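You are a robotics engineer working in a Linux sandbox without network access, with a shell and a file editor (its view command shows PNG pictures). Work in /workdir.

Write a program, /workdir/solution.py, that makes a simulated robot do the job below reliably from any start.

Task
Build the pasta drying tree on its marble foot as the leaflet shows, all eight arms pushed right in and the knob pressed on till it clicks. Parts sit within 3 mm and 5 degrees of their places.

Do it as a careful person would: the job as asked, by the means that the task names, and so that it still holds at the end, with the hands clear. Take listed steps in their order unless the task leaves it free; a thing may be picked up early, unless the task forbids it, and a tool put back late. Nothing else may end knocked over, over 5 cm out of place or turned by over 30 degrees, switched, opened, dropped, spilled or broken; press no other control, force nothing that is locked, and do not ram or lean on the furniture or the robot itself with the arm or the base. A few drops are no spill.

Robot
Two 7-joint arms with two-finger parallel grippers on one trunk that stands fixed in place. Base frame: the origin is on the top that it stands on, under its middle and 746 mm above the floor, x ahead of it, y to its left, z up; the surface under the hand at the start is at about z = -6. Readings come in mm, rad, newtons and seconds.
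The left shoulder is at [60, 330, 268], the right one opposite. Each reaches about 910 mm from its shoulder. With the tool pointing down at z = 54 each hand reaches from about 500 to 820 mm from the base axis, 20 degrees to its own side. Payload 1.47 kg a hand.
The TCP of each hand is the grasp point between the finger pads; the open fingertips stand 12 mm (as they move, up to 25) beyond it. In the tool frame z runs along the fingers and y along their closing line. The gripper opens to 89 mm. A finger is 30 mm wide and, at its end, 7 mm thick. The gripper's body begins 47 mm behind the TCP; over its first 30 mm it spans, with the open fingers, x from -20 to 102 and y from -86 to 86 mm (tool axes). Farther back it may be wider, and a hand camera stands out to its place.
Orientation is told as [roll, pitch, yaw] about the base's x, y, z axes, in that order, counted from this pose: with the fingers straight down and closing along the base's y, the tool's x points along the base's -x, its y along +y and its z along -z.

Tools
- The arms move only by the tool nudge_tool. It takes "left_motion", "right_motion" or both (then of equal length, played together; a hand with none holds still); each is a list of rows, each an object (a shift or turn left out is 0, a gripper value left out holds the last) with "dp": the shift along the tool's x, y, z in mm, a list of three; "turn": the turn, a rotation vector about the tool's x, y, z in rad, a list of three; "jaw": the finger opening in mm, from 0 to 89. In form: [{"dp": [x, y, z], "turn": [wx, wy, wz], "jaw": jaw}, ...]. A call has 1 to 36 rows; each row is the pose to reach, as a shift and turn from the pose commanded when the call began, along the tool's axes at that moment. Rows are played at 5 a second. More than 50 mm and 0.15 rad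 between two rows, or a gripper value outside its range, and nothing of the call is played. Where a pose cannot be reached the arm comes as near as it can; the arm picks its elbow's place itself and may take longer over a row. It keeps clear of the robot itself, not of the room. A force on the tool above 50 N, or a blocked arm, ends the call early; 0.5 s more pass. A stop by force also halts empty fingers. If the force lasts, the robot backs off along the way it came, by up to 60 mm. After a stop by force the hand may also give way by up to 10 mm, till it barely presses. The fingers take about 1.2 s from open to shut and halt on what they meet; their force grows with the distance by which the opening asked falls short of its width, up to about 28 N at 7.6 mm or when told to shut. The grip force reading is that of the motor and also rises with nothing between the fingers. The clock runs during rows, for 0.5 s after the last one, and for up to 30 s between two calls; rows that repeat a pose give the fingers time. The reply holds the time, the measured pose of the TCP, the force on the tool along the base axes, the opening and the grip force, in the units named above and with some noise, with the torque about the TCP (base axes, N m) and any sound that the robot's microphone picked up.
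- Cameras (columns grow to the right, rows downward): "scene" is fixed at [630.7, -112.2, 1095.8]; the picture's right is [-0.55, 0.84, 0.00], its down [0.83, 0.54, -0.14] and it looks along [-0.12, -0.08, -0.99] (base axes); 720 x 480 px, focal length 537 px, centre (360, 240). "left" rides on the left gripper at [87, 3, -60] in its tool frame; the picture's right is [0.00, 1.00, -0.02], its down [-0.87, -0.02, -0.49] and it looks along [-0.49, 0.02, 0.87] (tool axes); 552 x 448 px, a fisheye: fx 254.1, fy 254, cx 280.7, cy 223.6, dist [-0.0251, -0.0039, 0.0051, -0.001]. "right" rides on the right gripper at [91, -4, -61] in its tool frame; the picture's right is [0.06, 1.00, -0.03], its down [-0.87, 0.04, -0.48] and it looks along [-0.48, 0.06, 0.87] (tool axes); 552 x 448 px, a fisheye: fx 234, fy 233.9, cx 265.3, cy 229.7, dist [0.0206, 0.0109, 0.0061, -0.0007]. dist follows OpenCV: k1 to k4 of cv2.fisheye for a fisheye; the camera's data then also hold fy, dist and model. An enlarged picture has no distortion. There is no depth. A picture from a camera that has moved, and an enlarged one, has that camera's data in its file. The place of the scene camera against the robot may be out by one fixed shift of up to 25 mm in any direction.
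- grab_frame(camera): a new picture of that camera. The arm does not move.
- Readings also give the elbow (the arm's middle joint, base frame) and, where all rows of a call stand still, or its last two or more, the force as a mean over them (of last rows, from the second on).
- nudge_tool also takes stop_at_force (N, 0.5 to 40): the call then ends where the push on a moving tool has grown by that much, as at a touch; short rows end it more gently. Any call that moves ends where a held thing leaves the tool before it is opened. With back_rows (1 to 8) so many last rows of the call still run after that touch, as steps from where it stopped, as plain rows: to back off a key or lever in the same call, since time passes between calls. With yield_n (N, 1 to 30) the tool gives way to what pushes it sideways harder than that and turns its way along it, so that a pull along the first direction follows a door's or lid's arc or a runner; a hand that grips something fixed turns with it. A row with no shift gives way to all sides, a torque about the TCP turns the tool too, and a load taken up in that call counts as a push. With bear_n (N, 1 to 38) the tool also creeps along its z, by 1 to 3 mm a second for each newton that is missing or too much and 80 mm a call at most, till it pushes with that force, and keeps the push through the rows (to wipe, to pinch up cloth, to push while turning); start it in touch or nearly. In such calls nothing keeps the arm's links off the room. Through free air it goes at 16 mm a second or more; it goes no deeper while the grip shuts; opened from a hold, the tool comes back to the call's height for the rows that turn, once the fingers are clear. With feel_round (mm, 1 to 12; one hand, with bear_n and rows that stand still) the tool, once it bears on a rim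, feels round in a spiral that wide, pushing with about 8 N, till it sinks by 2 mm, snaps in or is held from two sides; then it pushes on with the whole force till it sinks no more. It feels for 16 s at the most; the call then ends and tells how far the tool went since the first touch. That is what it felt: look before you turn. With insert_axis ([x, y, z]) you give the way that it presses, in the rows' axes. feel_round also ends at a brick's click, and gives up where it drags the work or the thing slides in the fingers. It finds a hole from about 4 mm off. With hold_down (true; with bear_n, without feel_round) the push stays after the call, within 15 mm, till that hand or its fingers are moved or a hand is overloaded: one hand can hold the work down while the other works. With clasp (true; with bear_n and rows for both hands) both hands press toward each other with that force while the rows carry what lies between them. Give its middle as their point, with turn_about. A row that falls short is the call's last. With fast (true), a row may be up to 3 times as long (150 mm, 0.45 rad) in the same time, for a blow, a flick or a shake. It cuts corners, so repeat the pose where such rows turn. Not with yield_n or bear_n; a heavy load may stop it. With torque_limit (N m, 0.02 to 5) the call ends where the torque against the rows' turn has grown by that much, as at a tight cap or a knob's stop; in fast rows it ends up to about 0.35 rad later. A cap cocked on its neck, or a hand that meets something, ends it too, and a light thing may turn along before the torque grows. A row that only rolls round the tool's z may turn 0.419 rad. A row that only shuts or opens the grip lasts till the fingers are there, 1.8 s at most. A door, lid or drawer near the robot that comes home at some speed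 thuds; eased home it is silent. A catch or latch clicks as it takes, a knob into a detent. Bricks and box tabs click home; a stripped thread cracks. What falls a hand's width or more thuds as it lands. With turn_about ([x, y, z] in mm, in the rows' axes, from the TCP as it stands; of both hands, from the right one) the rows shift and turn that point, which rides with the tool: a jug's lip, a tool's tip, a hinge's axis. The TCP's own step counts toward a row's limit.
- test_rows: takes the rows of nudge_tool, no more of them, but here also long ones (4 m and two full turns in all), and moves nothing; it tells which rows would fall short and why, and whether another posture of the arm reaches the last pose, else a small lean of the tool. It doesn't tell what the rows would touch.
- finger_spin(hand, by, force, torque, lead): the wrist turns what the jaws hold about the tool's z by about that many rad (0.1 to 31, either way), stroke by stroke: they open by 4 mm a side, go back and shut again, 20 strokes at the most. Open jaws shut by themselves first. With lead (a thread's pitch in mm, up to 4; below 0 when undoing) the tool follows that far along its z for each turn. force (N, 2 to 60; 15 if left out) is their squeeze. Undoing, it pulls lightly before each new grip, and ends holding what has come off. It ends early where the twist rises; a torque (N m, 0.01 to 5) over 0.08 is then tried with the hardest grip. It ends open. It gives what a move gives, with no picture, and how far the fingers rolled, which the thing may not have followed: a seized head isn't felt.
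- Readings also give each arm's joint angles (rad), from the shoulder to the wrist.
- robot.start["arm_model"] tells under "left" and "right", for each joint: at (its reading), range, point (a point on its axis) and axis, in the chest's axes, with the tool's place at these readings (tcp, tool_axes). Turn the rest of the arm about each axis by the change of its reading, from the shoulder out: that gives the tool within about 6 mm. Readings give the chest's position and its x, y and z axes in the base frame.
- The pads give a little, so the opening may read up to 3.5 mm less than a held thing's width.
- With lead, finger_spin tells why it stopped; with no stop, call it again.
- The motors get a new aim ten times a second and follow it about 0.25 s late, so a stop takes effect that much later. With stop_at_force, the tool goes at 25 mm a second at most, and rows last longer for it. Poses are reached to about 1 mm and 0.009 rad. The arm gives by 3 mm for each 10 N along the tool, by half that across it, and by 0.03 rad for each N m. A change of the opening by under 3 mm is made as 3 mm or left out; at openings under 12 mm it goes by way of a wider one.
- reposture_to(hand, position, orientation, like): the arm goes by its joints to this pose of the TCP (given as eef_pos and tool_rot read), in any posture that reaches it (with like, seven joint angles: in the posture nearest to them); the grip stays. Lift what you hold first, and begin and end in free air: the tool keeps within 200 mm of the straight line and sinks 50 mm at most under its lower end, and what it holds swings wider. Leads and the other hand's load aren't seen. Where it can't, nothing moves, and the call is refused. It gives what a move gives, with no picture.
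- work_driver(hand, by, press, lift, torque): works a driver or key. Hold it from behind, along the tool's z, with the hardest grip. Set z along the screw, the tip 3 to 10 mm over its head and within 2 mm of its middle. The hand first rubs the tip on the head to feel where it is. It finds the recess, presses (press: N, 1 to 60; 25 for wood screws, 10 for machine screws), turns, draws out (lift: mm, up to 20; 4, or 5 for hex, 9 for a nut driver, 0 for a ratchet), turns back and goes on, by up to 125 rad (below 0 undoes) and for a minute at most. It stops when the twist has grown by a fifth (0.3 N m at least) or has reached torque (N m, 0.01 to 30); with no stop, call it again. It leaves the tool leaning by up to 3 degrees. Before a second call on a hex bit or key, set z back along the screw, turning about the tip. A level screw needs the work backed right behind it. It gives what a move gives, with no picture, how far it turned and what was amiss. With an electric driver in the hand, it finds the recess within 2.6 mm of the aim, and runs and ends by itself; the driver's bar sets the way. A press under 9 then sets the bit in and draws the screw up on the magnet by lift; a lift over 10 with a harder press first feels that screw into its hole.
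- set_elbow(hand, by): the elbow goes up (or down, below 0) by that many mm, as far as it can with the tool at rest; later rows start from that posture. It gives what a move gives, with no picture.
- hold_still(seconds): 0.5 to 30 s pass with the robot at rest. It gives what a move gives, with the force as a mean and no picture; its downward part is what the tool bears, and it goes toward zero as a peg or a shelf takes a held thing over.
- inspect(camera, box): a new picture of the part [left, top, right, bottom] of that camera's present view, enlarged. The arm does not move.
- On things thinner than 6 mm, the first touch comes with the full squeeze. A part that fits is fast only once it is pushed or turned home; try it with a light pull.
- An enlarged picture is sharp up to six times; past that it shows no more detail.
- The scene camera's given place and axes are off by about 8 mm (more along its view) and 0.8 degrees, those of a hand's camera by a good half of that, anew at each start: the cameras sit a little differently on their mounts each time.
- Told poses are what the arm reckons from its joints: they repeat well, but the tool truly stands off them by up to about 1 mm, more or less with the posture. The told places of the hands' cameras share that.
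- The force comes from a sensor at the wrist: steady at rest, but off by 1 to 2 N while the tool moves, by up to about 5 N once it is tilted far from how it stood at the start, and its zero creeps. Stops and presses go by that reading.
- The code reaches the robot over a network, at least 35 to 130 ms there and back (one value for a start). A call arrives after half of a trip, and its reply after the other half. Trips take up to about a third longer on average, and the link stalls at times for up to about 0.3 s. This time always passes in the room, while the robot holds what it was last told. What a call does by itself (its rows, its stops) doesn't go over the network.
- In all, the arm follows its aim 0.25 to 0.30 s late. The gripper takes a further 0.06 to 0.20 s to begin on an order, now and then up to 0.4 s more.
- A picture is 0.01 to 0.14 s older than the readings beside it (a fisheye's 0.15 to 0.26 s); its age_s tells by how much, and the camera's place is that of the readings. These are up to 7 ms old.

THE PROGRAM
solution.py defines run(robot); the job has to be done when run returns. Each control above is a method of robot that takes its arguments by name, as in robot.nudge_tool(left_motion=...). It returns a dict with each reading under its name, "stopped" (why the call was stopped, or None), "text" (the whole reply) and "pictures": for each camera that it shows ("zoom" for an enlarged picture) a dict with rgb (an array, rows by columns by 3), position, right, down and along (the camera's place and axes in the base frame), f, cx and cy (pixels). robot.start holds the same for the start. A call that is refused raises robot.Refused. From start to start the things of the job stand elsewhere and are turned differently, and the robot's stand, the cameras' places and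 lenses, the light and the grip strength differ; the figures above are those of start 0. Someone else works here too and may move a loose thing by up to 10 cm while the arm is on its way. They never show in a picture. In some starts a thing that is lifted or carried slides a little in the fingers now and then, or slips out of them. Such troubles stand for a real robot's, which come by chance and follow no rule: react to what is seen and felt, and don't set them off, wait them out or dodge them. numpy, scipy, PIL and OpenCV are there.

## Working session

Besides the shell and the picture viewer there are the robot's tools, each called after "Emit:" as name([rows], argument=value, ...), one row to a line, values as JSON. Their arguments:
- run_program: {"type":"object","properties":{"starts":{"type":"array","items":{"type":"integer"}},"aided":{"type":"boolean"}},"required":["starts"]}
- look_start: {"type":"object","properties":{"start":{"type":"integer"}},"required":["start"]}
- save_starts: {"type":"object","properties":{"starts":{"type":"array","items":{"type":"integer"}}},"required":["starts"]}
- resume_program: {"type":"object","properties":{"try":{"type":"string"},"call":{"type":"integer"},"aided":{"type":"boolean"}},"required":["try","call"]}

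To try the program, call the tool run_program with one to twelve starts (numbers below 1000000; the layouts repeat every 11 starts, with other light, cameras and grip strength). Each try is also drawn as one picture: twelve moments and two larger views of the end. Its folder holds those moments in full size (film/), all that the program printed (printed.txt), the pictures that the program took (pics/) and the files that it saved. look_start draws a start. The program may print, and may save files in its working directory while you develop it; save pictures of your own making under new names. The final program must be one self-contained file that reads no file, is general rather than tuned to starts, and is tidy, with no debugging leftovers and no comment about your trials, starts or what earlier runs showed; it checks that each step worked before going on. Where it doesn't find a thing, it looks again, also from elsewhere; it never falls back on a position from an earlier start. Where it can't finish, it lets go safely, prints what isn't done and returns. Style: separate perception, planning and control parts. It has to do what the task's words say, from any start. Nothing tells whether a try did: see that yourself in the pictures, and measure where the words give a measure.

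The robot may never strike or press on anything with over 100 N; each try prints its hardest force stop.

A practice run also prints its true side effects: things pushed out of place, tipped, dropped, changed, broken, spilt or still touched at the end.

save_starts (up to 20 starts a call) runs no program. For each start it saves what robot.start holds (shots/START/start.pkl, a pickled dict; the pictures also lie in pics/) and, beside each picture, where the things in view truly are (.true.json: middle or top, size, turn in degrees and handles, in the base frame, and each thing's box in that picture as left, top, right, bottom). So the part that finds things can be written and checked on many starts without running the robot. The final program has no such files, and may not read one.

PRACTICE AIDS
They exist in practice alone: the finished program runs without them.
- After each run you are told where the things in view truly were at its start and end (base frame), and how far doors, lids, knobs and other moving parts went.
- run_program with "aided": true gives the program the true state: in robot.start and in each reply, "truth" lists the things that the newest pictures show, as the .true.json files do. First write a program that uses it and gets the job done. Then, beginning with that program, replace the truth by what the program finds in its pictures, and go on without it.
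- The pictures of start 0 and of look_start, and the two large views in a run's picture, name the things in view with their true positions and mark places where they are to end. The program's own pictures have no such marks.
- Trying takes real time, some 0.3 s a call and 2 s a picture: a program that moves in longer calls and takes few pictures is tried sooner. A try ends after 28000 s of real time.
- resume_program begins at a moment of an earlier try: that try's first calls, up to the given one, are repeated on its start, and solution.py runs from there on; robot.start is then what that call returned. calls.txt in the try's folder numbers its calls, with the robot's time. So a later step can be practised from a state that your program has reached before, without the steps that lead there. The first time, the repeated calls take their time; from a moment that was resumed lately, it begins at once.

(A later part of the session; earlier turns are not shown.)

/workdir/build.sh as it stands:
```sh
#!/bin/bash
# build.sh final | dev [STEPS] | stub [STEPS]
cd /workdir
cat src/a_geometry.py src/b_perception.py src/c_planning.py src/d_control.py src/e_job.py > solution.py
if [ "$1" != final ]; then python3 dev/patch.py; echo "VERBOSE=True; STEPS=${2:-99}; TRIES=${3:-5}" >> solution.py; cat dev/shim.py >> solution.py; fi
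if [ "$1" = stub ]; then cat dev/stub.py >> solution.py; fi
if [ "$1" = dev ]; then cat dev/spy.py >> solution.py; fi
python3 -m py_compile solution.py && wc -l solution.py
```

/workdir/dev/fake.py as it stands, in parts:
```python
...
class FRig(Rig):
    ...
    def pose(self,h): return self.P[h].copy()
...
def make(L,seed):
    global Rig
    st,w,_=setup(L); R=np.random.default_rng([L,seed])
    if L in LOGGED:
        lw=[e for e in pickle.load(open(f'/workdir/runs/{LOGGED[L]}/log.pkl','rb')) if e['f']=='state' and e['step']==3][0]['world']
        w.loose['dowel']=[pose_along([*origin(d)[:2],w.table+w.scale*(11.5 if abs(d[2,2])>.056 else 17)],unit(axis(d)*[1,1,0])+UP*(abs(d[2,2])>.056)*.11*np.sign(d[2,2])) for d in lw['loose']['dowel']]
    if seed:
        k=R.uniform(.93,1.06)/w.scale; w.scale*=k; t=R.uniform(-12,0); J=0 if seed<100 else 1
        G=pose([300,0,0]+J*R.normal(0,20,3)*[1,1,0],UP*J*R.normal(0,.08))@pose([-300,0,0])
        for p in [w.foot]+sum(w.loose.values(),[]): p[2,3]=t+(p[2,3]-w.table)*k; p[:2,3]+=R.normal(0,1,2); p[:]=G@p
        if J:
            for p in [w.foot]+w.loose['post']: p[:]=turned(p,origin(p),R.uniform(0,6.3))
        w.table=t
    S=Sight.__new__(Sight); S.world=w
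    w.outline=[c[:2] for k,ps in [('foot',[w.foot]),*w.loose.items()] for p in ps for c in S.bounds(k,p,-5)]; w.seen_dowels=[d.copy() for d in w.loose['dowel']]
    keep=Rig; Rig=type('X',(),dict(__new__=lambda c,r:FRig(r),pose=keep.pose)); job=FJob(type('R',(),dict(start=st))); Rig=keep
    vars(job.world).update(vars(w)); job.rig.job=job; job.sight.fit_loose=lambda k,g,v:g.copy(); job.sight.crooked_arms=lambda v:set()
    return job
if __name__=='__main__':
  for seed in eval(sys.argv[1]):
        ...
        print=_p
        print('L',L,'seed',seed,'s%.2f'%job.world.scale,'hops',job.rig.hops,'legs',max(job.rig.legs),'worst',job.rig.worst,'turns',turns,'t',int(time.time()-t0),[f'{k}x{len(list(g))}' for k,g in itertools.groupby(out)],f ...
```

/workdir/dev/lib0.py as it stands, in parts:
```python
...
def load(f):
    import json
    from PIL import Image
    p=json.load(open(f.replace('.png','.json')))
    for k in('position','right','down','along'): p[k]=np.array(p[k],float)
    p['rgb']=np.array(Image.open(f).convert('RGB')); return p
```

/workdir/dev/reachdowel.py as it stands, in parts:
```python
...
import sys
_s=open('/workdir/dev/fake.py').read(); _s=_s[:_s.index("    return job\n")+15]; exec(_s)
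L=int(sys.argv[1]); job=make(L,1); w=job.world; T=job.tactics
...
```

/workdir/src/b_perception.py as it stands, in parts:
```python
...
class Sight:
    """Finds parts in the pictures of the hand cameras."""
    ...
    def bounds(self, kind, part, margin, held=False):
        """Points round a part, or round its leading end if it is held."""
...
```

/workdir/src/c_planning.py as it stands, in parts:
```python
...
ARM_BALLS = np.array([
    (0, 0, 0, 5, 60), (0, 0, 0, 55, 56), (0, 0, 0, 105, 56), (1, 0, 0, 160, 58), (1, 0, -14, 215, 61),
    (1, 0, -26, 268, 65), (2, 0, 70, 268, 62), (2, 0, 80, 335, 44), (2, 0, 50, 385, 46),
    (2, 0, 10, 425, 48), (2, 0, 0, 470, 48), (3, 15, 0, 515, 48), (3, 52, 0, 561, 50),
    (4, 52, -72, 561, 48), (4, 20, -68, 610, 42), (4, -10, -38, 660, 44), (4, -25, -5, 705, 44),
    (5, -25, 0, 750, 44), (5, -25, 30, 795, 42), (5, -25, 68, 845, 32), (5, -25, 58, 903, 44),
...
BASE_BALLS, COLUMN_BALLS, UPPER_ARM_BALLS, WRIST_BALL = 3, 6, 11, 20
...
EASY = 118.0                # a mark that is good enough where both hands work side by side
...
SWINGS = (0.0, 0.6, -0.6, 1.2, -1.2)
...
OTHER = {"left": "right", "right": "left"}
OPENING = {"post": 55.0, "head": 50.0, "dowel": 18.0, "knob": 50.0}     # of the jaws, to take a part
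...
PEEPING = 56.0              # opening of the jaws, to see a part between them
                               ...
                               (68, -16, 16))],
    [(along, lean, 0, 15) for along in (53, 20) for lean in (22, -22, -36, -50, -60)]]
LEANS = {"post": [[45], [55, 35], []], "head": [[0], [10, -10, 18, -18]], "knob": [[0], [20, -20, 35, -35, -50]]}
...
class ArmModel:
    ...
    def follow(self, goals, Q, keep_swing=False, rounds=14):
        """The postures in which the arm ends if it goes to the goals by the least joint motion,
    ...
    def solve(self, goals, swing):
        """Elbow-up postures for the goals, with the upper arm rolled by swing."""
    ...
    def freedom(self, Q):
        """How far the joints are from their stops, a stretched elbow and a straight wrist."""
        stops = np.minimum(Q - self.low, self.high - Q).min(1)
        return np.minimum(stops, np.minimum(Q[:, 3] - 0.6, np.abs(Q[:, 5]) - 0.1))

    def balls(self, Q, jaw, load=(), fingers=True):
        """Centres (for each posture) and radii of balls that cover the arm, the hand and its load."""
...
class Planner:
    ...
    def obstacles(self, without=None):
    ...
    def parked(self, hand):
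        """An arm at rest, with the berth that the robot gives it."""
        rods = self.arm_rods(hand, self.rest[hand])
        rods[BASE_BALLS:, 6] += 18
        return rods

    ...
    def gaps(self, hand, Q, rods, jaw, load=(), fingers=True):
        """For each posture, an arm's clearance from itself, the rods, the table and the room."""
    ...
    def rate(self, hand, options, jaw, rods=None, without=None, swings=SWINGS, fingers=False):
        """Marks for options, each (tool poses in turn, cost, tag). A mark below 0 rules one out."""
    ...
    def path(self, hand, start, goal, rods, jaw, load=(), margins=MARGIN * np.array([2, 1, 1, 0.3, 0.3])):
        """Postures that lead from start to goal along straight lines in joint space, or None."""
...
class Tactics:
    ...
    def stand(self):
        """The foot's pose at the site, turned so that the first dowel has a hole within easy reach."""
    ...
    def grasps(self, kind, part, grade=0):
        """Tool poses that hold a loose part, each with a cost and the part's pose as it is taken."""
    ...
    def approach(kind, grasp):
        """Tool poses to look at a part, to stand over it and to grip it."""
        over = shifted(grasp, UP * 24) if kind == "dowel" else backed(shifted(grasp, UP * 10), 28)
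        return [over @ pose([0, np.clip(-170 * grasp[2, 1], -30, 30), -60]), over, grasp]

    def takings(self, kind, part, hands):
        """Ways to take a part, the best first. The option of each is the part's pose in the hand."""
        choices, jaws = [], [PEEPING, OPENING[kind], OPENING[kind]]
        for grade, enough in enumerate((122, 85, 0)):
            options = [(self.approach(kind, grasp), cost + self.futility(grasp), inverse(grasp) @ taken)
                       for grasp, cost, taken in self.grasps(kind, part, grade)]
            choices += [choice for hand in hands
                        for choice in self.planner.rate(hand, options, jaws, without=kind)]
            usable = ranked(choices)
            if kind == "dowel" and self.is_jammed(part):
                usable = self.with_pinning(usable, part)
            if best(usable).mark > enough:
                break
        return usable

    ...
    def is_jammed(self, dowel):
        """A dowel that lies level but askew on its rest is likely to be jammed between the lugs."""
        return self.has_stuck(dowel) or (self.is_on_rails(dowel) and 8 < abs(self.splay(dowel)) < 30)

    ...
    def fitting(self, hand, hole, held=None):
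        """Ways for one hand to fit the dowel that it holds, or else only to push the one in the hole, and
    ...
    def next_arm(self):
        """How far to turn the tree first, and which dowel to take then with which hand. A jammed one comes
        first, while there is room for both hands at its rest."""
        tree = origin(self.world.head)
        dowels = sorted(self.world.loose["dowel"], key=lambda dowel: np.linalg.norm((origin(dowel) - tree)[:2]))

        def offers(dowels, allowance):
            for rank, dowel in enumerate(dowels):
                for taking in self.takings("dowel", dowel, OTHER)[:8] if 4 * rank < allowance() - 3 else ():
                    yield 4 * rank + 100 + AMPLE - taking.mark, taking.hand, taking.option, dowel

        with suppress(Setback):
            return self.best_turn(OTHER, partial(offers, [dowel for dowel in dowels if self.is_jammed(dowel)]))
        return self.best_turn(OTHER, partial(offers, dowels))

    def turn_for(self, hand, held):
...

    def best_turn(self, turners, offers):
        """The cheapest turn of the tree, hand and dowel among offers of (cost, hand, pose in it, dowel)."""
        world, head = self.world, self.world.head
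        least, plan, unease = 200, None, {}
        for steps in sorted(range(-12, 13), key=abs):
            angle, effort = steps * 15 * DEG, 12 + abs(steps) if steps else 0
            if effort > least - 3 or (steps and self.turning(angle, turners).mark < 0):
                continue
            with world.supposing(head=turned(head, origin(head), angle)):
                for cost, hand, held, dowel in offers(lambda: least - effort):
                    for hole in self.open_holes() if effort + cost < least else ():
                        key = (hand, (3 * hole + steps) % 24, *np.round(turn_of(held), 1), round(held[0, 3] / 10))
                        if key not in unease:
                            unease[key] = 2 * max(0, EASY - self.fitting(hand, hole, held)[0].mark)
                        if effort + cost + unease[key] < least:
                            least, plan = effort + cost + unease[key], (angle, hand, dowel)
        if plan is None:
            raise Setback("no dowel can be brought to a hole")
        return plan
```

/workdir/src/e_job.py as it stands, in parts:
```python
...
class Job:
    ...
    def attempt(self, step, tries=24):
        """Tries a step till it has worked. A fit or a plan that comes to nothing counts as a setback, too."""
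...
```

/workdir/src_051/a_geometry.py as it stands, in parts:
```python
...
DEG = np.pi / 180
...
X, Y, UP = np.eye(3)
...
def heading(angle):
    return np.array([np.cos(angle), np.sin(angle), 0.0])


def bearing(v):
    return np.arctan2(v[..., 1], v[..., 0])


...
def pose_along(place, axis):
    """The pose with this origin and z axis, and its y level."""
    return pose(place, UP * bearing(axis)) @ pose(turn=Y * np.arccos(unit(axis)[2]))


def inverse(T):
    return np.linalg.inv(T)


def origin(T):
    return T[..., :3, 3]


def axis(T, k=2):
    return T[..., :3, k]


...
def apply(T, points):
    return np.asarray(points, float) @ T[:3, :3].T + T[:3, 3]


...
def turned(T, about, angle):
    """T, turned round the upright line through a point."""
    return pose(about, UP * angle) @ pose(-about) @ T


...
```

```bash
cd /workdir && cat > dev/why.py <<'EOF'
import sys
_s=open('/workdir/dev/fake.py').read(); _s=_s[:_s.index("    return job\n")+15]; exec(_s)
def scene(L,filled=7):
    job=make(L,1); w=job.world; T=job.tactics
    w.stand=T.stand(); w.foot=w.stand; w.post_stands=True; w.loose['post']=[]
    w.head=w.foot@pose(UP*140*w.scale); w.loose['head']=[]; w.filled=set(range(filled)); return job
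def why(job,kind,p,grade=2,top=10):
    w,T,pl=job.world,job.tactics,job.planner; S=Sight.__new__(Sight); S.world=w
    w.loose[kind]=[p]; w.outline=w.outline+[k[:2] for k in S.bounds(kind,p,-5)]; out=[]
    for g,c,t in T.grasps(kind,p,grade):
        P=np.array(T.approach(kind,g))
        for h in OTHER:
            arm=job.arms[h]; rods=np.vstack([pl.obstacles(kind),pl.parked(OTHER[h])]); res=[]
            for sw in SWINGS:
                Q,ok=arm.solve(P[:1],sw); G=[]; oks=[ok[0]]; notes=[]
                for k in range(3):
                    if k: Q,ok=arm.follow(P[k:k+1],Q); oks.append(ok[0])
                    jaw=OPENING[kind] if k else PEEPING
                    G.append(np.r_[pl.gaps(h,Q,rods,jaw,fingers=False)[0],130*arm.freedom(Q)])
                    C,R=arm.balls(Q,jaw,(),False); o=np.linalg.norm(C[0,WRIST_BALL:,None]-C[0,None,:UPPER_ARM_BALLS],axis=-1)-R[WRIST_BALL:,None]-R[:UPPER_ARM_BALLS]
                    i,j=np.unravel_index(o.argmin(),o.shape); notes.append((int(i)+WRIST_BALL-len(ARM_BALLS),int(j)))
                G=np.array(G)
                if all(oks): res.append((G.min(),h,sw,int(apply(inverse(t)@g,UP*18)[2]),int(np.degrees(np.arcsin(-g[2,0]))),int(bearing(axis(g,0))/DEG),np.clip(G.min(0),-99,99).astype(int).tolist(),G.argmin(0).tolist(),notes[G[:,0].argmin()]))
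            out+=sorted(res,reverse=True)[:1]
    for o in sorted(out,reverse=True)[:top]: print(*o[1:])
EOF
cat > /tmp/w.py <<'EOF'
exec(open('/workdir/dev/why.py').read())
job=scene(2); w=job.world
why(job,'dowel',pose_along([107,276,w.table+5.4],heading(36*DEG)),top=8)
print(); why(job,'dowel',pose_along([60+50,-330+50,w.table+5.4],heading(135*DEG)),top=8)
job=scene(4,0); w=job.world
print(); why(job,'knob',pose([56,250,w.table]),top=8)
EOF
OMP_NUM_THREADS=1 python3 /tmp/w.py
```

```text
left 0.0 27 -35 -144 [-6, 99, 82, 3, 3] [0, 2, 2, 0, 2] (2, 6)
left -0.6 34 -50 36 [-7, 73, 0, 4, 0] [2, 0, 2, 0, 2] (2, 3)
left 0.0 62 -36 36 [-13, 74, 82, 75, 8] [1, 0, 2, 0, 2] (2, 4)
left 0.0 58 -21 -144 [-13, 99, 99, 77, -11] [0, 0, 2, 0, 2] (2, 6)
left 0.0 27 -36 36 [-23, 89, 82, 22, -1] [1, 0, 2, 0, 2] (2, 4)
right 1.2 23 21 36 [99, -25, 99, 6, -2] [2, 2, 2, 2, 0] (-6, 10)
left 0.6 58 22 -144 [-27, 95, 99, -11, -10] [2, 2, 2, 1, 2] (-6, 5)
left 0.6 68 -50 36 [6, 70, 0, -28, -2] [1, 0, 2, 0, 1] (2, 4)

right 1.2 34 -49 -45 [1, 32, 0, 12, 13] [2, 0, 2, 0, 2] (2, 3)
right -0.6 34 -50 135 [1, 56, 0, 4, 0] [2, 2, 2, 0, 2] (2, 3)
right 0.0 68 -49 -45 [20, 28, 0, 11, -1] [1, 0, 2, 0, 2] (2, 4)
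right -0.6 62 -36 135 [-2, 76, 82, 9, 14] [2, 2, 2, 0, 2] (2, 3)
right 0.6 62 -35 -45 [-2, 43, 82, 16, 14] [2, 0, 2, 0, 2] (2, 3)
right -0.6 27 -36 135 [-12, 87, 82, -1, 0] [2, 0, 2, 0, 2] (2, 3)
right 0.0 58 22 -45 [-5, 79, 99, 10, -13] [2, 0, 2, 2, 2] (-5, 5)
right 0.0 27 -35 -45 [-19, 67, 82, 34, 0] [1, 0, 2, 0, 2] (2, 4)

left 0.6 18 -50 45 [2, 44, 29, 7, -3] [2, 0, 2, 0, 1] (2, 3)
left 0.6 18 -50 165 [-4, 38, 29, 99, 2] [2, 2, 2, 2, 2] (13, 1)
left -1.2 18 -50 105 [7, 48, 29, 99, -6] [2, 0, 2, 2, 0] (2, 3)
left 0.0 17 -38 150 [-6, 26, 99, 99, 7] [2, 0, 2, 0, 2] (2, 3)
left -0.6 18 -50 120 [6, -7, 29, 99, -4] [2, 0, 2, 2, 1] (2, 3)
left -1.2 18 -50 90 [6, 5, 29, 99, -7] [2, 0, 2, 2, 0] (2, 3)
left 0.0 17 -38 165 [-9, 61, 99, 99, 0] [2, 1, 2, 0, 2] (13, 1)
left -0.6 17 -38 15 [-9, 99, 99, 1, 1] [2, 1, 2, 0, 2] (2, 3)
```

```bash
cd /workdir && cat > /tmp/e.py <<'EOF'
import sys
sys.path.insert(0,'dev'); from ed import *
sub('c','''(0, 0, 0, 105, 56), (1, 0, 0, 160, 58), (1, 0, -14, 215, 61),
    (1, 0, -26, 268, 65),''','''(0, 0, 0, 105, 52), (1, 0, 0, 160, 48), (1, 0, -14, 215, 50),
    (1, 0, -26, 268, 56),''')
sub('c','(0, 0, 0, 55, 56)','(0, 0, 0, 55, 52)')
sub('c','for lean in (22, -22, -36, -50, -60)]]','for lean in (22, -22, -32, -40, -47)]]')
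EOF
python3 /tmp/e.py; export OMP_NUM_THREADS=1 OPENBLAS_NUM_THREADS=1; (for L in 2; do python3 dev/reachdowel.py $L; done > /tmp/m1.txt 2>&1 & for L in 4; do python3 dev/reachdowel.py $L; python3 /tmp/w.py; done > /tmp/m2.txt 2>&1; wait); cat /tmp/m1.txt /tmp/m2.txt
```

```text
2 [366. -99.  25.] 1.05
 left  70        -             -             -             -             -             -             -             -             -      
 left  95        -       l 79(29,-39,  0) l 71(61,-32,  0) l 80(64,-40,  0) l 85(64,-40,  0) l 85(64,-40,  0) r 87(67,-47,  0) l 80(61,-32,  0)       -      
right  70  r 77(64,-39,  0) r 77(64,-39,  0)       -             -       r 77(64,-39,  0) r 75(64,-39,  0)       -             -             -      
right  95  r 85(64,-39,  0) r 85(64,-39,  0)       -             -       r 80(64,-39,  0) r 80(64,-39,  0) r 80(61,-32,  0)       -             -      
 mast  52  l 94(71,  9,  0)       -       l 83(61,-31,  0) r 83(58,-21,  0)       -       l 80(61,-32,  0) l 77(58,-21,  0) r 83(61,-32,  0) r 94(71, 10,  0)
 foot  94        -             -             -       r 94(71,  9,  0)       -       r 79(58, 22,  0)       -             -             -      
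4 [251.  61.  21.] 1.06
 left  70        -             -       l 80(64,-39,  0) l 80(64,-39,  0) l 80(64,-39,  0)       -             -       l 76(64,-40,  0) l 76(64,-39,  0)
 left  95        -             -       l 88(64,-39,  0) l 82(64,-39,  0) l 88(64,-39,  0) l 77(61,-31,  0) l 81(61,-32,  0) l 82(64,-40,  0) l 82(64,-39,  0)
right  70        -             -       r 80(64,-39,  0)       -       r 80(64,-39,  0) r 74(64,-39,  0)       -             -             -      
right  95        -       r 81(61,-31,  0) l 88(64,-39,  0) r 82(64,-39,  0)       -       r 78(64,-39,  0) r 71(61,-31,  0) l 78(67,-47,  0)       -      
 mast  52  l 94(72,  9,  0)       -       r 75(58,-22,  0) l 71(32,-47,  0) l 88(72, 10,  0) l 76(72,  9,  0) l 80(58,-21,  0)       -             -      
 foot  95  r102(47,  4,  0)       -             -             -             -             -             -             -             -      
left -0.6 64 -40 36 [4, 70, 63, 12, 19] [2, 0, 2, 0, 2] (2, 3)
left -0.6 32 -47 36 [-2, 73, 20, 19, 9] [2, 0, 2, 0, 2] (2, 3)
left 0.0 61 -32 36 [-5, 81, 98, 36, 4] [1, 0, 2, 0, 2] (2, 4)
left 0.6 67 -47 36 [10, 71, 20, -2, -6] [1, 0, 2, 0, 1] (2, 4)
left 0.0 29 -40 36 [-11, 80, 63, 74, 6] [1, 0, 2, 0, 2] (2, 4)
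left 0.0 58 -21 -144 [-13, 99, 99, 77, -11] [0, 0, 2, 0, 2] (2, 6)
left 0.0 26 -31 -144 [-17, 99, 98, 42, -4] [0, 0, 2, 0, 2] (2, 6)
left 0.6 58 22 -144 [-18, 95, 99, -11, -10] [2, 2, 2, 1, 2] (-6, 5)

right -0.6 64 -40 135 [14, 69, 63, 17, 19] [2, 2, 2, 0, 2] (2, 3)
right 0.6 64 -39 -44 [14, 33, 63, 49, 19] [2, 0, 2, 0, 2] (2, 3)
right -0.6 32 -47 135 [7, 57, 20, 21, 8] [2, 2, 2, 0, 2] (2, 3)
right 0.6 32 -47 -45 [7, 36, 20, 56, 8] [2, 0, 2, 0, 2] (2, 3)
right 0.0 61 -32 135 [2, 64, 98, 69, 7] [0, 2, 2, 0, 2] (2, 6)
right 0.0 67 -47 -45 [24, 26, 20, 31, 0] [1, 0, 2, 0, 2] (2, 4)
right 0.0 61 -31 -45 [0, 56, 98, 47, 6] [1, 0, 2, 0, 2] (2, 4)
right -0.6 29 -40 135 [0, 74, 63, 9, 7] [2, 2, 2, 0, 2] (2, 3)

left 0.0 17 -38 150 [3, 26, 99, 99, 7] [2, 0, 2, 0, 2] (2, 3)
left 0.0 17 -38 135 [-1, 12, 99, 99, 3] [2, 0, 2, 0, 2] (2, 3)
left 0.0 17 -38 15 [-2, 99, 99, 1, 3] [1, 1, 2, 0, 2] (2, 4)
left 1.2 18 -50 165 [-2, 45, 29, 99, 20] [2, 1, 2, 2, 2] (13, 0)
left 0.6 18 -50 45 [12, 44, 29, 7, -3] [2, 0, 2, 0, 1] (2, 3)
left 0.0 17 -38 29 [-4, 99, 99, 41, 5] [2, 0, 2, 0, 2] (2, 3)
left 0.0 17 -38 165 [-5, 61, 99, 99, 0] [2, 1, 2, 0, 2] (13, 1)
left 0.0 17 -38 120 [-5, 30, 99, 99, -1] [2, 0, 2, 0, 2] (2, 3)
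```

```bash
cd /workdir && cat > /tmp/e.py <<'EOF'
import sys
sys.path.insert(0,'dev'); from ed import *
sub('c','''(1, 0, 0, 160, 48), (1, 0, -14, 215, 50),
    (1, 0, -26, 268, 56),''','''(1, 0, 0, 160, 40), (1, 0, -14, 215, 44),
    (1, 0, -26, 268, 54),''')
sub('c','''        with suppress(Setback):
            return self.best_turn(OTHER, partial(offers, [dowel for dowel in dowels if self.is_jammed(dowel)]))
        return self.best_turn(OTHER, partial(offers, dowels))
''','''        for some in ([dowel for dowel in dowels if self.is_jammed(dowel)], dowels):
            with suppress(Setback):
                return self.best_turn(OTHER, partial(offers, some))
        return self.best_turn(OTHER, partial(offers, dowels), regrip=True)
''')
sub('c','''    def best_turn(self, turners, offers):
        """The cheapest turn of the tree, hand and dowel among offers of (cost, hand, pose in it, dowel)."""
''','''    def best_turn(self, turners, offers, regrip=False):
        """The cheapest turn of the tree, hand and dowel among offers of (cost, hand, pose in it, dowel). With
        regrip, the dowel needn't fit a hole as it is taken."""
''')
sub('c','''                            unease[key] = 2 * max(0, EASY - self.fitting(hand, hole, held)[0].mark)
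''','''                            unease[key] = 0 if regrip else 2 * max(0, EASY - self.fitting(hand, hole, held)[0].mark)
''')
EOF
python3 /tmp/e.py; cat > dev/fakedrop.py <<'EOF'
"""python3 dev/fakedrop.py SEED N: a last dowel that lies at a random place, kinematic dry run"""
exec(open('/workdir/dev/why.py').read())
import copy
R=np.random.default_rng(int(sys.argv[1])); cache={}
for it in range(int(sys.argv[2])):
    L=int(R.integers(11)); n=int(R.choice([1,3,5,7,7])); where=R.choice(['foot','foot','left','right','mast','free','free']); a=R.uniform(-100,100)*DEG; spin=R.uniform(0,6.3); u=R.uniform(0,1,3)
    if len(sys.argv)>3 and it not in eval(sys.argv[3]): continue
    if L not in cache: cache[L]=copy.deepcopy(vars(scene(L).world))
    job=make(L,1); w=job.world; vars(w).update(copy.deepcopy(cache[L])); w.filled=set([0,2,4,6,1,3,5,7][:n]); w.head=turned(w.head,origin(w.head),spin)
    for h in OTHER: job.rig.put(h,job.planner.rest[h][None])
    f=origin(w.foot)*[1,1,0]
    if where in('foot','free'): a*=1.8
    c,r={'left':(job.arms['left'].base,70),'right':(job.arms['right'].base,70),'mast':(np.zeros(3),52),'foot':(f,85*w.scale+6),'free':(f,150+150*u[0])}[where]
    if where in('left','right','mast'): a=a*.6+bearing(f-c)
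    p=pose_along(c+r*heading(a)+UP*(w.table+5.4*w.scale),heading(a+np.pi/2+(where=='free')*(u[1]-.5)*1.5))
    S=Sight.__new__(Sight); S.world=w; w.loose['dowel']=[p]; w.outline+=[k[:2] for k in S.bounds('dowel',p,-5)]
    out=[]; _p=print; t0=time.time(); o=origin(p)[:2].round()
    print=lambda *a: out.append(str(a[0])[9:44]) if 'Setback' in str(a[0]) and 'roll' not in a[0] else None
    pd=job.put_down; job.put_down=lambda:(pd(),out.append("put"))
    tt=job.turn_tree; job.turn_tree=lambda a:(a and out.append('turn %d'%round(a/DEG)),tt(a))
    tk=job.take; job.take=lambda *a:(tk(*a),out.append('%s lean %d'%(job.load.hand[0],np.degrees(np.arcsin(-job.rig.pose(job.load.hand)[2,0])))))
    ok=job.attempt(partial(job.fit_arm,n+1),6); print=_p
    print(it,'ok  ' if ok else 'FAIL','L',L,'n',n,where,o,'t',int(time.time()-t0),[f'{k}x{len(list(g))}'.replace('x1','') for k,g in itertools.groupby(out)],flush=True)
EOF
export OMP_NUM_THREADS=1 OPENBLAS_NUM_THREADS=1; (timeout 570 python3 dev/fakedrop.py 1 25 > /tmp/m1.txt 2>&1 & timeout 570 python3 dev/fakedrop.py 2 25 > /tmp/m2.txt 2>&1; wait); cat /tmp/m1.txt /tmp/m2.txt
```

```text
0 ok   L 5 n 5 free [ 217. -306.] t 3 ['turn 30', 'r lean 9']
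1 ok   L 10 n 3 left [103. 275.] t 11 ['l lean -39', 'no dowel can be brought to a hole.x2', 'put', 'l lean 4']
2 ok   L 4 n 7 foot [343.  33.] t 4 ['turn 150', 'l lean 21']
3 ok   L 3 n 1 free [ 289. -252.] t 0 ['l lean 5']
4 ok   L 3 n 5 free [ 112. -153.] t 14 ['turn 15', 'r lean -21', 'no dowel can be brought to a hole.x2', 'put', 'turn 75', 'r lean 4']
5 ok   L 3 n 5 free [351. 141.] t 3 ['turn 45', 'r lean 4']
6 FAIL L 4 n 1 right [  40. -263.] t 20 ['no dowel can be brought to a hole.x6']
7 FAIL L 7 n 7 right [  89. -266.] t 37 ['no dowel can be brought to a hole.x6']
8 ok   L 9 n 1 right [ 128. -314.] t 6 ['r lean -39', 'no dowel can be brought to a hole.x2', 'put', 'l lean 5']
9 ok   L 8 n 3 right [ 115. -287.] t 9 ['r lean -39', 'no dowel can be brought to a hole.x2', 'put', 'turn 30', 'l lean 5']
10 ok   L 10 n 3 right [ 103. -275.] t 8 ['r lean -39', 'no dowel can be brought to a hole.x2', 'put', 'turn -90', 'r lean 4']
11 ok   L 2 n 3 free [ 502. -171.] t 2 ['turn 105', 'r lean 9']
12 ok   L 10 n 7 right [ 101. -273.] t 12 ['r lean -39', 'no dowel can be brought to a hole.x2', 'put', 'turn 60', 'r lean 4']
13 ok   L 9 n 3 foot [254.  41.] t 1 ['l lean 9']
14 ok   L 8 n 1 right [ 130. -323.] t 6 ['turn -15', 'r lean -39', 'no dowel can be brought to a hole.x2', 'put', 'r lean 4']
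15 ok   L 4 n 7 left [122. 298.] t 18 ['l lean -39', 'no dowel can be brought to a hole.x2', 'put', 'turn -15', 'l lean 5']
16 ok   L 0 n 7 foot [ 449. -168.] t 3 ['l lean 10']
17 ok   L 3 n 3 foot [237. -48.] t 2 ['turn 30', 'r lean 4']
18 ok   L 0 n 5 right [ 126. -307.] t 9 ['r lean -39', 'no dowel can be brought to a hole.x2', 'put', 'l lean 4']
19 ok   L 7 n 3 right [ 126. -307.] t 10 ['r lean -39', 'no dowel can be brought to a hole.x2', 'put', 'turn 120', 'r lean 4']
20 ok   L 7 n 3 free [164. -21.] t 4 ['turn 60', 'l lean 4']
21 ok   L 6 n 3 free [473.  47.] t 5 ['r lean 0']
22 ok   L 2 n 1 free [308. 160.] t 0 ['l lean 4']
23 ok   L 5 n 1 free [ 564. -312.] t 1 ['turn -15', 'r lean 4']
24 ok   L 7 n 1 free [ 405. -276.] t 0 ['r lean 4']
0 ok   L 9 n 3 foot [261.  44.] t 1 ['l lean 9']
1 ok   L 3 n 7 foot [247. -47.] t 3 ['turn 75', 'r lean 21']
2 ok   L 7 n 7 free [598. 119.] t 2 ['l lean 10']
3 ok   L 4 n 3 left [102. 274.] t 11 ['l lean -39', 'no dowel can be brought to a hole.x2', 'put', 'turn -165', 'r lean 4']
4 ok   L 2 n 5 right [ 129. -342.] t 9 ['r lean -39', 'no dowel can be brought to a hole.x2', 'put', 'r lean 9']
5 ok   L 7 n 5 free [569. 111.] t 2 ['r lean 5']
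6 FAIL L 2 n 5 right [ 104. -276.] t 33 ['r lean -39', 'no dowel can be brought to a hole.x2', 'the right arm has no free way.', 'no dowel can be brought to a hole.x2', 'the right arm has no free way.']
7 ok   L 9 n 7 right [ 127. -310.] t 15 ['r lean -39', 'no dowel can be brought to a hole.x2', 'put', 'turn -75', 'l lean 5']
8 FAIL L 2 n 7 left [ 86. 265.] t 35 ['no dowel can be brought to a hole.x6']
9 ok   L 9 n 3 foot [ 253. -125.] t 2 ['turn -165', 'r lean 9']
10 FAIL L 9 n 7 left [ 91. 267.] t 37 ['no dowel can be brought to a hole.x6']
11 ok   L 1 n 7 free [595.  10.] t 4 ['turn -75', 'l lean 4']
12 ok   L 1 n 7 free [ 114. -167.] t 16 ['r lean -21', 'no dowel can be brought to a hole.x2', 'put', 'turn -120', 'r lean 4']
13 FAIL L 6 n 1 left [ 37. 264.] t 22 ['no dowel can be brought to a hole.x6']
14 ok   L 3 n 5 foot [149.  13.] t 8 ['turn -75', 'l lean 21']
15 ok   L 3 n 7 foot [211. -46.] t 4 ['turn 135', 'r lean 21']
16 ok   L 7 n 7 right [ 127. -351.] t 14 ['r lean -39', 'no dowel can be brought to a hole.x2', 'put', 'turn 30', 'r lean 4']
17 ok   L 10 n 7 foot [ 431. -150.] t 4 ['turn 45', 'l lean 22']
18 ok   L 2 n 1 free [508.  25.] t 2 ['turn 30', 'r lean 4']
19 FAIL L 10 n 5 right [  82. -263.] t 31 ['no dowel can be brought to a hole.x6']
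20 ok   L 9 n 7 left [130. 328.] t 14 ['turn 15', 'l lean -39', 'no dowel can be brought to a hole.x2', 'put', 'turn -75', 'l lean 5']
21 ok   L 6 n 7 foot [501. -75.] t 16 ['turn -150', 'no hand can take the dowel.', 'turn -75', 'no hand can take the dowel.', 'turn 105', 'l lean 22']
22 ok   L 9 n 7 right [ 125. -304.] t 15 ['r lean -39', 'no dowel can be brought to a hole.x2', 'put', 'turn 60', 'r lean 4']
23 ok   L 2 n 1 free [ 359. -303.] t 2 ['turn -60', 'r lean 4']
24 ok   L 7 n 5 free [627. 134.] t 3 ['turn 45', 'l lean 4']
```

```bash
cd /workdir && cat > /tmp/w.py <<'EOF'
exec(open('/workdir/dev/why.py').read())
for SWINGS in (SWINGS,np.arange(-1.5,1.6,.15)):
  for L,o in ((2,(86,265)),(10,(82,-263)),(6,(37,264))):
    job=scene(L,1); w=job.world; b=np.array([60,330*np.sign(o[1])])
    why(job,'dowel',pose_along([*o,w.table+5.4],heading(bearing(o-b)+np.pi/2)),top=3); print()
EOF
OMP_NUM_THREADS=1 python3 /tmp/w.py
```

```text
left 0.0 61 -31 -158 [4, 99, 98, 35, 6] [0, 0, 2, 0, 2] (2, 6)
left 0.0 61 -32 21 [1, 99, 98, 15, 6] [1, 0, 2, 0, 2] (2, 4)
left 0.0 29 -39 -158 [0, 99, 63, 27, 6] [0, 2, 2, 0, 2] (2, 6)

right -0.6 30 -47 161 [13, 98, 20, 48, 7] [2, 2, 2, 0, 2] (2, 3)
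right 0.0 56 -31 -18 [5, 99, 98, 7, 4] [1, 2, 2, 0, 2] (2, 4)
right 0.0 58 -39 161 [19, 99, 63, 99, 4] [2, 2, 2, 0, 2] (2, 3)

left 0.0 61 -39 160 [20, 99, 63, 42, 3] [2, 0, 2, 0, 2] (2, 3)
left 0.0 31 -46 160 [14, 99, 20, 72, 0] [2, 0, 2, 0, 2] (13, 0)
left 0.0 65 -46 160 [33, 99, 20, 99, 0] [2, 2, 2, 0, 2] (2, 3)

left 0.14999999999999902 29 -39 -158 [7, 99, 63, 27, 8] [0, 2, 2, 0, 2] (2, 6)
left 0.14999999999999902 61 -31 -158 [12, 99, 98, 33, 6] [0, 2, 2, 1, 2] (2, 6)
left -0.1500000000000008 61 -32 21 [3, 99, 98, 15, 6] [1, 0, 2, 0, 2] (2, 4)

right -0.4500000000000006 58 -39 161 [19, 99, 63, 38, 15] [2, 2, 2, 0, 2] (2, 3)
right -0.7500000000000004 30 -47 161 [13, 99, 20, 17, 10] [2, 2, 2, 0, 2] (2, 3)
left -1.5 53 22 -18 [99, 9, 99, 99, 61] [2, 2, 2, 2, 0] (-6, 10)

left 0.14999999999999902 61 -39 160 [20, 98, 63, 18, 6] [2, 0, 2, 0, 2] (2, 3)
left 0.44999999999999885 31 -46 160 [14, 89, 21, 16, 4] [2, 0, 2, 0, 2] (13, 0)
left -0.1500000000000008 65 -46 160 [27, 75, 20, 99, 0] [1, 0, 2, 0, 2] (2, 6)
```

```bash
cd /workdir && cat > /tmp/e.py <<'EOF'
import sys
sys.path.insert(0,'dev'); from ed import *
sub('c','for lean in (22, -22, -32, -40, -47)]]','for lean in (22, -22, -30, -36, -41, -47)]]')
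sub('c','''            choices += [choice for hand in hands
                        for choice in self.planner.rate(hand, options, jaws, without=kind)]
''','''            swings = SWINGS if grade < 2 else np.linspace(-1.5, 1.5, 13)
            choices += [choice for hand in hands
                        for choice in self.planner.rate(hand, options, jaws, without=kind, swings=swings)]
''')
EOF
python3 /tmp/e.py; cat dev/mkresume.py; for k in 5 6 8; do echo "--- x$k"; cat dev/x$k.py; done
```

```text
"""python3 dev/mkresume.py RUN STEP EXPFILE : dev build + state of that step + experiment(job)"""
import sys,pickle,os,base64
run,step,exp=sys.argv[1],int(sys.argv[2]),sys.argv[3]
os.system('./build.sh dev 99 '+(sys.argv[4] if len(sys.argv)>4 else '4'))
e=[e for e in pickle.load(open(f'runs/{run}/log.pkl','rb')) if e['f']=='state' and e['step']==step][0]
import glob
st=pickle.load(open(sorted(glob.glob('shots/*/start.pkl'))[0],'rb'))
n=run.split('start')[1]
if os.path.exists(f'shots/{n}/start.pkl'): st=pickle.load(open(f'shots/{n}/start.pkl','rb'))
else: print('no shot of this start: lenses wrong')
lens={h:{k:v for k,v in st['pictures'][h].items() if k!='rgb'} for h in('left','right')}
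import numpy as np, json
def plain(x):
    if isinstance(x,np.ndarray): return {'__a':x.tolist()}
    if isinstance(x,set): return {'__s':[int(i) for i in x]}
    if isinstance(x,dict): return {k:plain(v) for k,v in x.items()}
    if isinstance(x,(list,tuple)): return [plain(v) for v in x]
    if isinstance(x,np.generic): return x.item()
    return x
blob=json.dumps(plain(dict(e,lens=lens,shape=list(st['pictures']['left']['rgb'].shape),start={k:st[k] for k in('arm_model','chest axes','chest position')})))
print('state at call',e['call'])
open('solution.py','a').write('''
import json as _js
_S=_js.loads(%r,object_hook=lambda d:np.array(d['__a']) if '__a' in d else set(d['__s']) if '__s' in d else d)
'''%blob+open(exp).read()+'''
def run(robot):
    R=type('R',(),dict(__getattr__=lambda s,k:getattr(robot,k)))()
    R.start=dict(_S['start'],**{k:v for k,v in robot.start.items() if k!='pictures'},pictures={h:dict(l,rgb=np.zeros(_S['shape'])) for h,l in _S['lens'].items()})
    job=D.job=Job(R); vars(job.world).update(_S['world']); job.sight.mounts.update(_S['mounts']); job.rig.offset=_S['offset']; job.rig.aim={h:job.rig.pose(h) for h in OTHER}
    for h in OTHER: job.arms[h].__init__(R.start,h,job.sight.mounts[h])
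    try: experiment(job)
    except Exception: print(_tb.format_exc()[-1500:])
    try: D.log.append(dict(f='end',views=[],truth=sum([robot.grab_frame(camera=c).get('truth') or [] for c in('scene','left','right')],[]),world=wmeta(job.world)))
    except Exception: pass
    _pk.dump(D.log,open('log.pkl','wb')); print(' '*2000)
''')
--- x5
def experiment(job):
    rig,world=job.rig,job.world
    job.fetch_dowel()
    ways=[job.tactics.fitting(job.load.hand,hole,job.load.held) for hole in job.tactics.open_holes()]
    fit,hold=max(ways,key=lambda p:p[0].mark); hole=fit.option
    hand=job.begin(fit,'x'); holder=job.hold_head(hold); job.sight_dowel(hand,holder,hole); seat=world.seat(hole)
    def truth():
        T=rig.robot.inspect(camera='scene',box=[0,0,719,479]).get('truth') or []
        T=T+(rig.robot.grab_frame(camera=holder).get('truth') or [])
        return [(t['centre'],t['yaw'],t['tilt']) for t in T if t['name']=='dowel arm' and t['centre'][2]>100][:1]
    for roll in (0,12,18,24,30,37,45,52,60,30,0,-12,-18,-24,-30,-37,-45,-52,-60,-30,0):
        s=seat@pose(turn=UP*roll*DEG); ahead=s@pose(UP*(HOLE_DEPTH*world.scale+4))
        try: job.aim_load(ahead,-80)
        except Setback as e: print('ROLL',roll,e); continue
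        before=rig.aim[hand]; idle=rig.force(hand); p0=origin(rig.pose(hand))-origin(rig.pose(holder)); o=[]
        for d in (9,3,2,2,3):
            rig.move(hand,shifted(rig.aim[hand],-d*axis(seat)),step=2,free=False)
            f=(rig.force(hand)-idle)@axis(seat); o.append('%.1fN@%.1f'%(f,(p0-origin(rig.pose(hand))+origin(rig.pose(holder)))@axis(seat)-4))
            if f>4: break
        t=truth()
        rig.move(hand,before,step=2,free=False)
        print('ROLL',roll,*o,t,'back %.1f'%((rig.force(hand)-idle)@axis(seat)))
--- x6
ORDER=['roll','yaw','saw']
class Done(Exception): pass
def unhook(self,taking,dowel):
    rig,hand=self.rig,taking.hand
    choice=self.tactics.pinning(taking,dowel)
    helper=self.begin(choice,"hold the rest down",jaw=0,alone=False)
    clear,over,touch=choice.poses
    rig.reach(helper,over,step=12)
    idle={side:rig.force(side) for side in OTHER}; M0=rig.moment(hand)
    rig.move(helper,shifted(touch,-UP*14),step=2,guard=8,free=False)
    for _ in range(4):
        push=rig.force(helper)-idle[helper]
        rig.move(helper,shifted(rig.aim[helper],np.clip((push-26*UP)/[5,5,2],-6,6)),step=2,free=False)
    A,B=self.tactics.jam_points(dowel); u=unit(B-A); side=np.cross(UP,u)
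    m=np.mean([origin(x) for x in self.tactics.mates(dowel)],0); side*=np.sign((B-m)@side); R=np.array([u,side,UP])
    g0=rig.aim[hand]; p0=rig.pose(hand); h0=origin(rig.pose(helper))
    print('X grip',R@(origin(g0)-A),'pin',R@(h0-A))
    def show(tag):
        v=self.look(hand,self.sight.bounds('dowel',dowel,18)); T=v.picture['truth']
        d=min([t for t in T if t['name']=='dowel arm'],key=lambda t:np.linalg.norm(t['centre']-origin(dowel)))
        r=[t for t in T if 'rest' in t['name'] and np.linalg.norm(t['centre']-origin(dowel))<120][0]
        print('X',tag,v.picture['n'],'F',R@(rig.force(hand)-idle[hand]),'M',R@(rig.moment(hand)-M0)*10,'d',R@(origin(rig.pose(hand))-origin(p0)),R@turn_of(rig.pose(hand)@inverse(p0))/DEG,'pin',(rig.force(helper)-idle[helper])[2].round(),(origin(rig.pose(helper))-h0)[2].round(1),'dow',d['yaw'],d['tilt'],d['foot_top_z'],'rest',r['yaw'],r['tilt'],r['foot_top_z'])
    def about(p,w): return pose(p,w)@pose(-p)
    up=lambda a:about(A,a*DEG*np.cross(u,UP))
    def go(*ms,step=2): rig.move(hand,*[m@g0 for m in ms],step=step,free=False)
    show('0')
    for way in ORDER:
        go(up(4)); show('up4')
        if way=='roll':
            for a in (15,-15,0): go(up(4)@about(A,a*DEG*np.cross(side,UP)),step=4); show('roll%d'%a)
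        if way=='yaw':
            for a in (4,-4,0): go(about(A,a*DEG*np.cross(u,side))@up(5)); show('yaw%d'%a)
        if way=='saw':
            for a in (6,-6,0): go(pose(u*a)@up(5)); show('saw%d'%a)
        go(pose(UP*4)@up(6)); show('test')
        if (idle[hand]-rig.force(hand))[2]<2.5: print('X FREE'); break
    raise Done
Job.unhook=unhook
def experiment(job):
    w=job.world
    d=max(w.loose['dowel'],key=lambda d:abs(job.tactics.splay(d))*(abs(d[2,2])<0.06))
    print('X splays',[(origin(d).round().tolist(),round(job.tactics.splay(d),1),round(d[2,2]/DEG,1),round(d[2,3]-w.table,1),job.tactics.is_jammed(d)) for d in w.loose['dowel']])
    w.stuck.append(d.copy())
    try: job.fetch_dowel()
    except Done: pass
--- x8
ORDER=['roll','yaw','saw']
class Done(Exception): pass
def unhook(self,taking,dowel):
    rig,hand=self.rig,taking.hand
    choice=self.tactics.pinning(taking,dowel)
    helper=self.begin(choice,"hold the rest down",jaw=0,alone=False)
    clear,over,touch=choice.poses
    rig.reach(helper,over,step=12)
    idle={side:rig.force(side) for side in OTHER}; M0=rig.moment(hand)
    rig.move(helper,shifted(touch,-UP*14),step=2,guard=8,free=False)
    for _ in range(4):
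        push=rig.force(helper)-idle[helper]
        rig.move(helper,shifted(rig.aim[helper],np.clip((push-34*UP)/[5,5,2],-6,6)),step=2,free=False)
    A,B=self.tactics.jam_points(dowel); u=unit(B-A); side=np.cross(UP,u)
    m=np.mean([origin(x) for x in self.tactics.mates(dowel)],0); side*=np.sign((B-m)@side); R=np.array([u,side,UP])
    g0=rig.aim[hand]; p0=rig.pose(hand); h0=origin(rig.pose(helper))
    print('X grip',R@(origin(g0)-A),'pin',R@(h0-A))
    def show(tag):
        v=self.look(hand,self.sight.bounds('dowel',dowel,18)); T=v.picture['truth']
        d=min([t for t in T if t['name']=='dowel arm'],key=lambda t:np.linalg.norm(t['centre']-origin(dowel)))
        r=[t for t in T if 'rest' in t['name'] and np.linalg.norm(t['centre']-origin(dowel))<120][0]
        print('X',tag,v.picture['n'],'F',R@(rig.force(hand)-idle[hand]),'M',R@(rig.moment(hand)-M0)*10,'d',R@(origin(rig.pose(hand))-origin(p0)),R@turn_of(rig.pose(hand)@inverse(p0))/DEG,'pin',(rig.force(helper)-idle[helper])[2].round(),(origin(rig.pose(helper))-h0)[2].round(1),'dow',d['yaw'],d['tilt'],d['foot_top_z'],'rest',r['yaw'],r['tilt'],r['foot_top_z'])
    def about(p,w): return pose(p,w)@pose(-p)
    up=lambda a:about(A,a*DEG*np.cross(u,UP))
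    def go(*ms,step=2): rig.move(hand,*[m@g0 for m in ms],step=step,free=False)
    show('0')
    yaw=lambda a:about(A,a*DEG*np.cross(u,side))
    seq=[('up3',up(3)),('up5',up(5)),('out2',yaw(2)@up(5)),('out4',yaw(4)@up(5)),('out6',yaw(6)@up(5)),('out8',yaw(8)@up(5)),('mid',up(5)),('saw+',pose(u*10)@up(5)),('saw-',pose(-u*10)@up(5)),('mid',up(5)),('up8',up(8)),('up11',up(11)),('up14',up(14))]
    for k,(tag,m) in enumerate(seq):
        go(m); show(tag)
        if k>1 and (idle[hand]-rig.force(hand))[2]<1.5: print('X FREE'); break
    raise Done
Job.unhook=unhook
def experiment(job):
    w=job.world
    d=max(w.loose['dowel'],key=lambda d:abs(job.tactics.splay(d))*(abs(d[2,2])<0.06))
    print('X splays',[(origin(d).round().tolist(),round(job.tactics.splay(d),1),round(d[2,2]/DEG,1),round(d[2,3]-w.table,1),job.tactics.is_jammed(d)) for d in w.loose['dowel']])
    w.stuck.append(d.copy())
    try: job.fetch_dowel()
    except Done: pass
```

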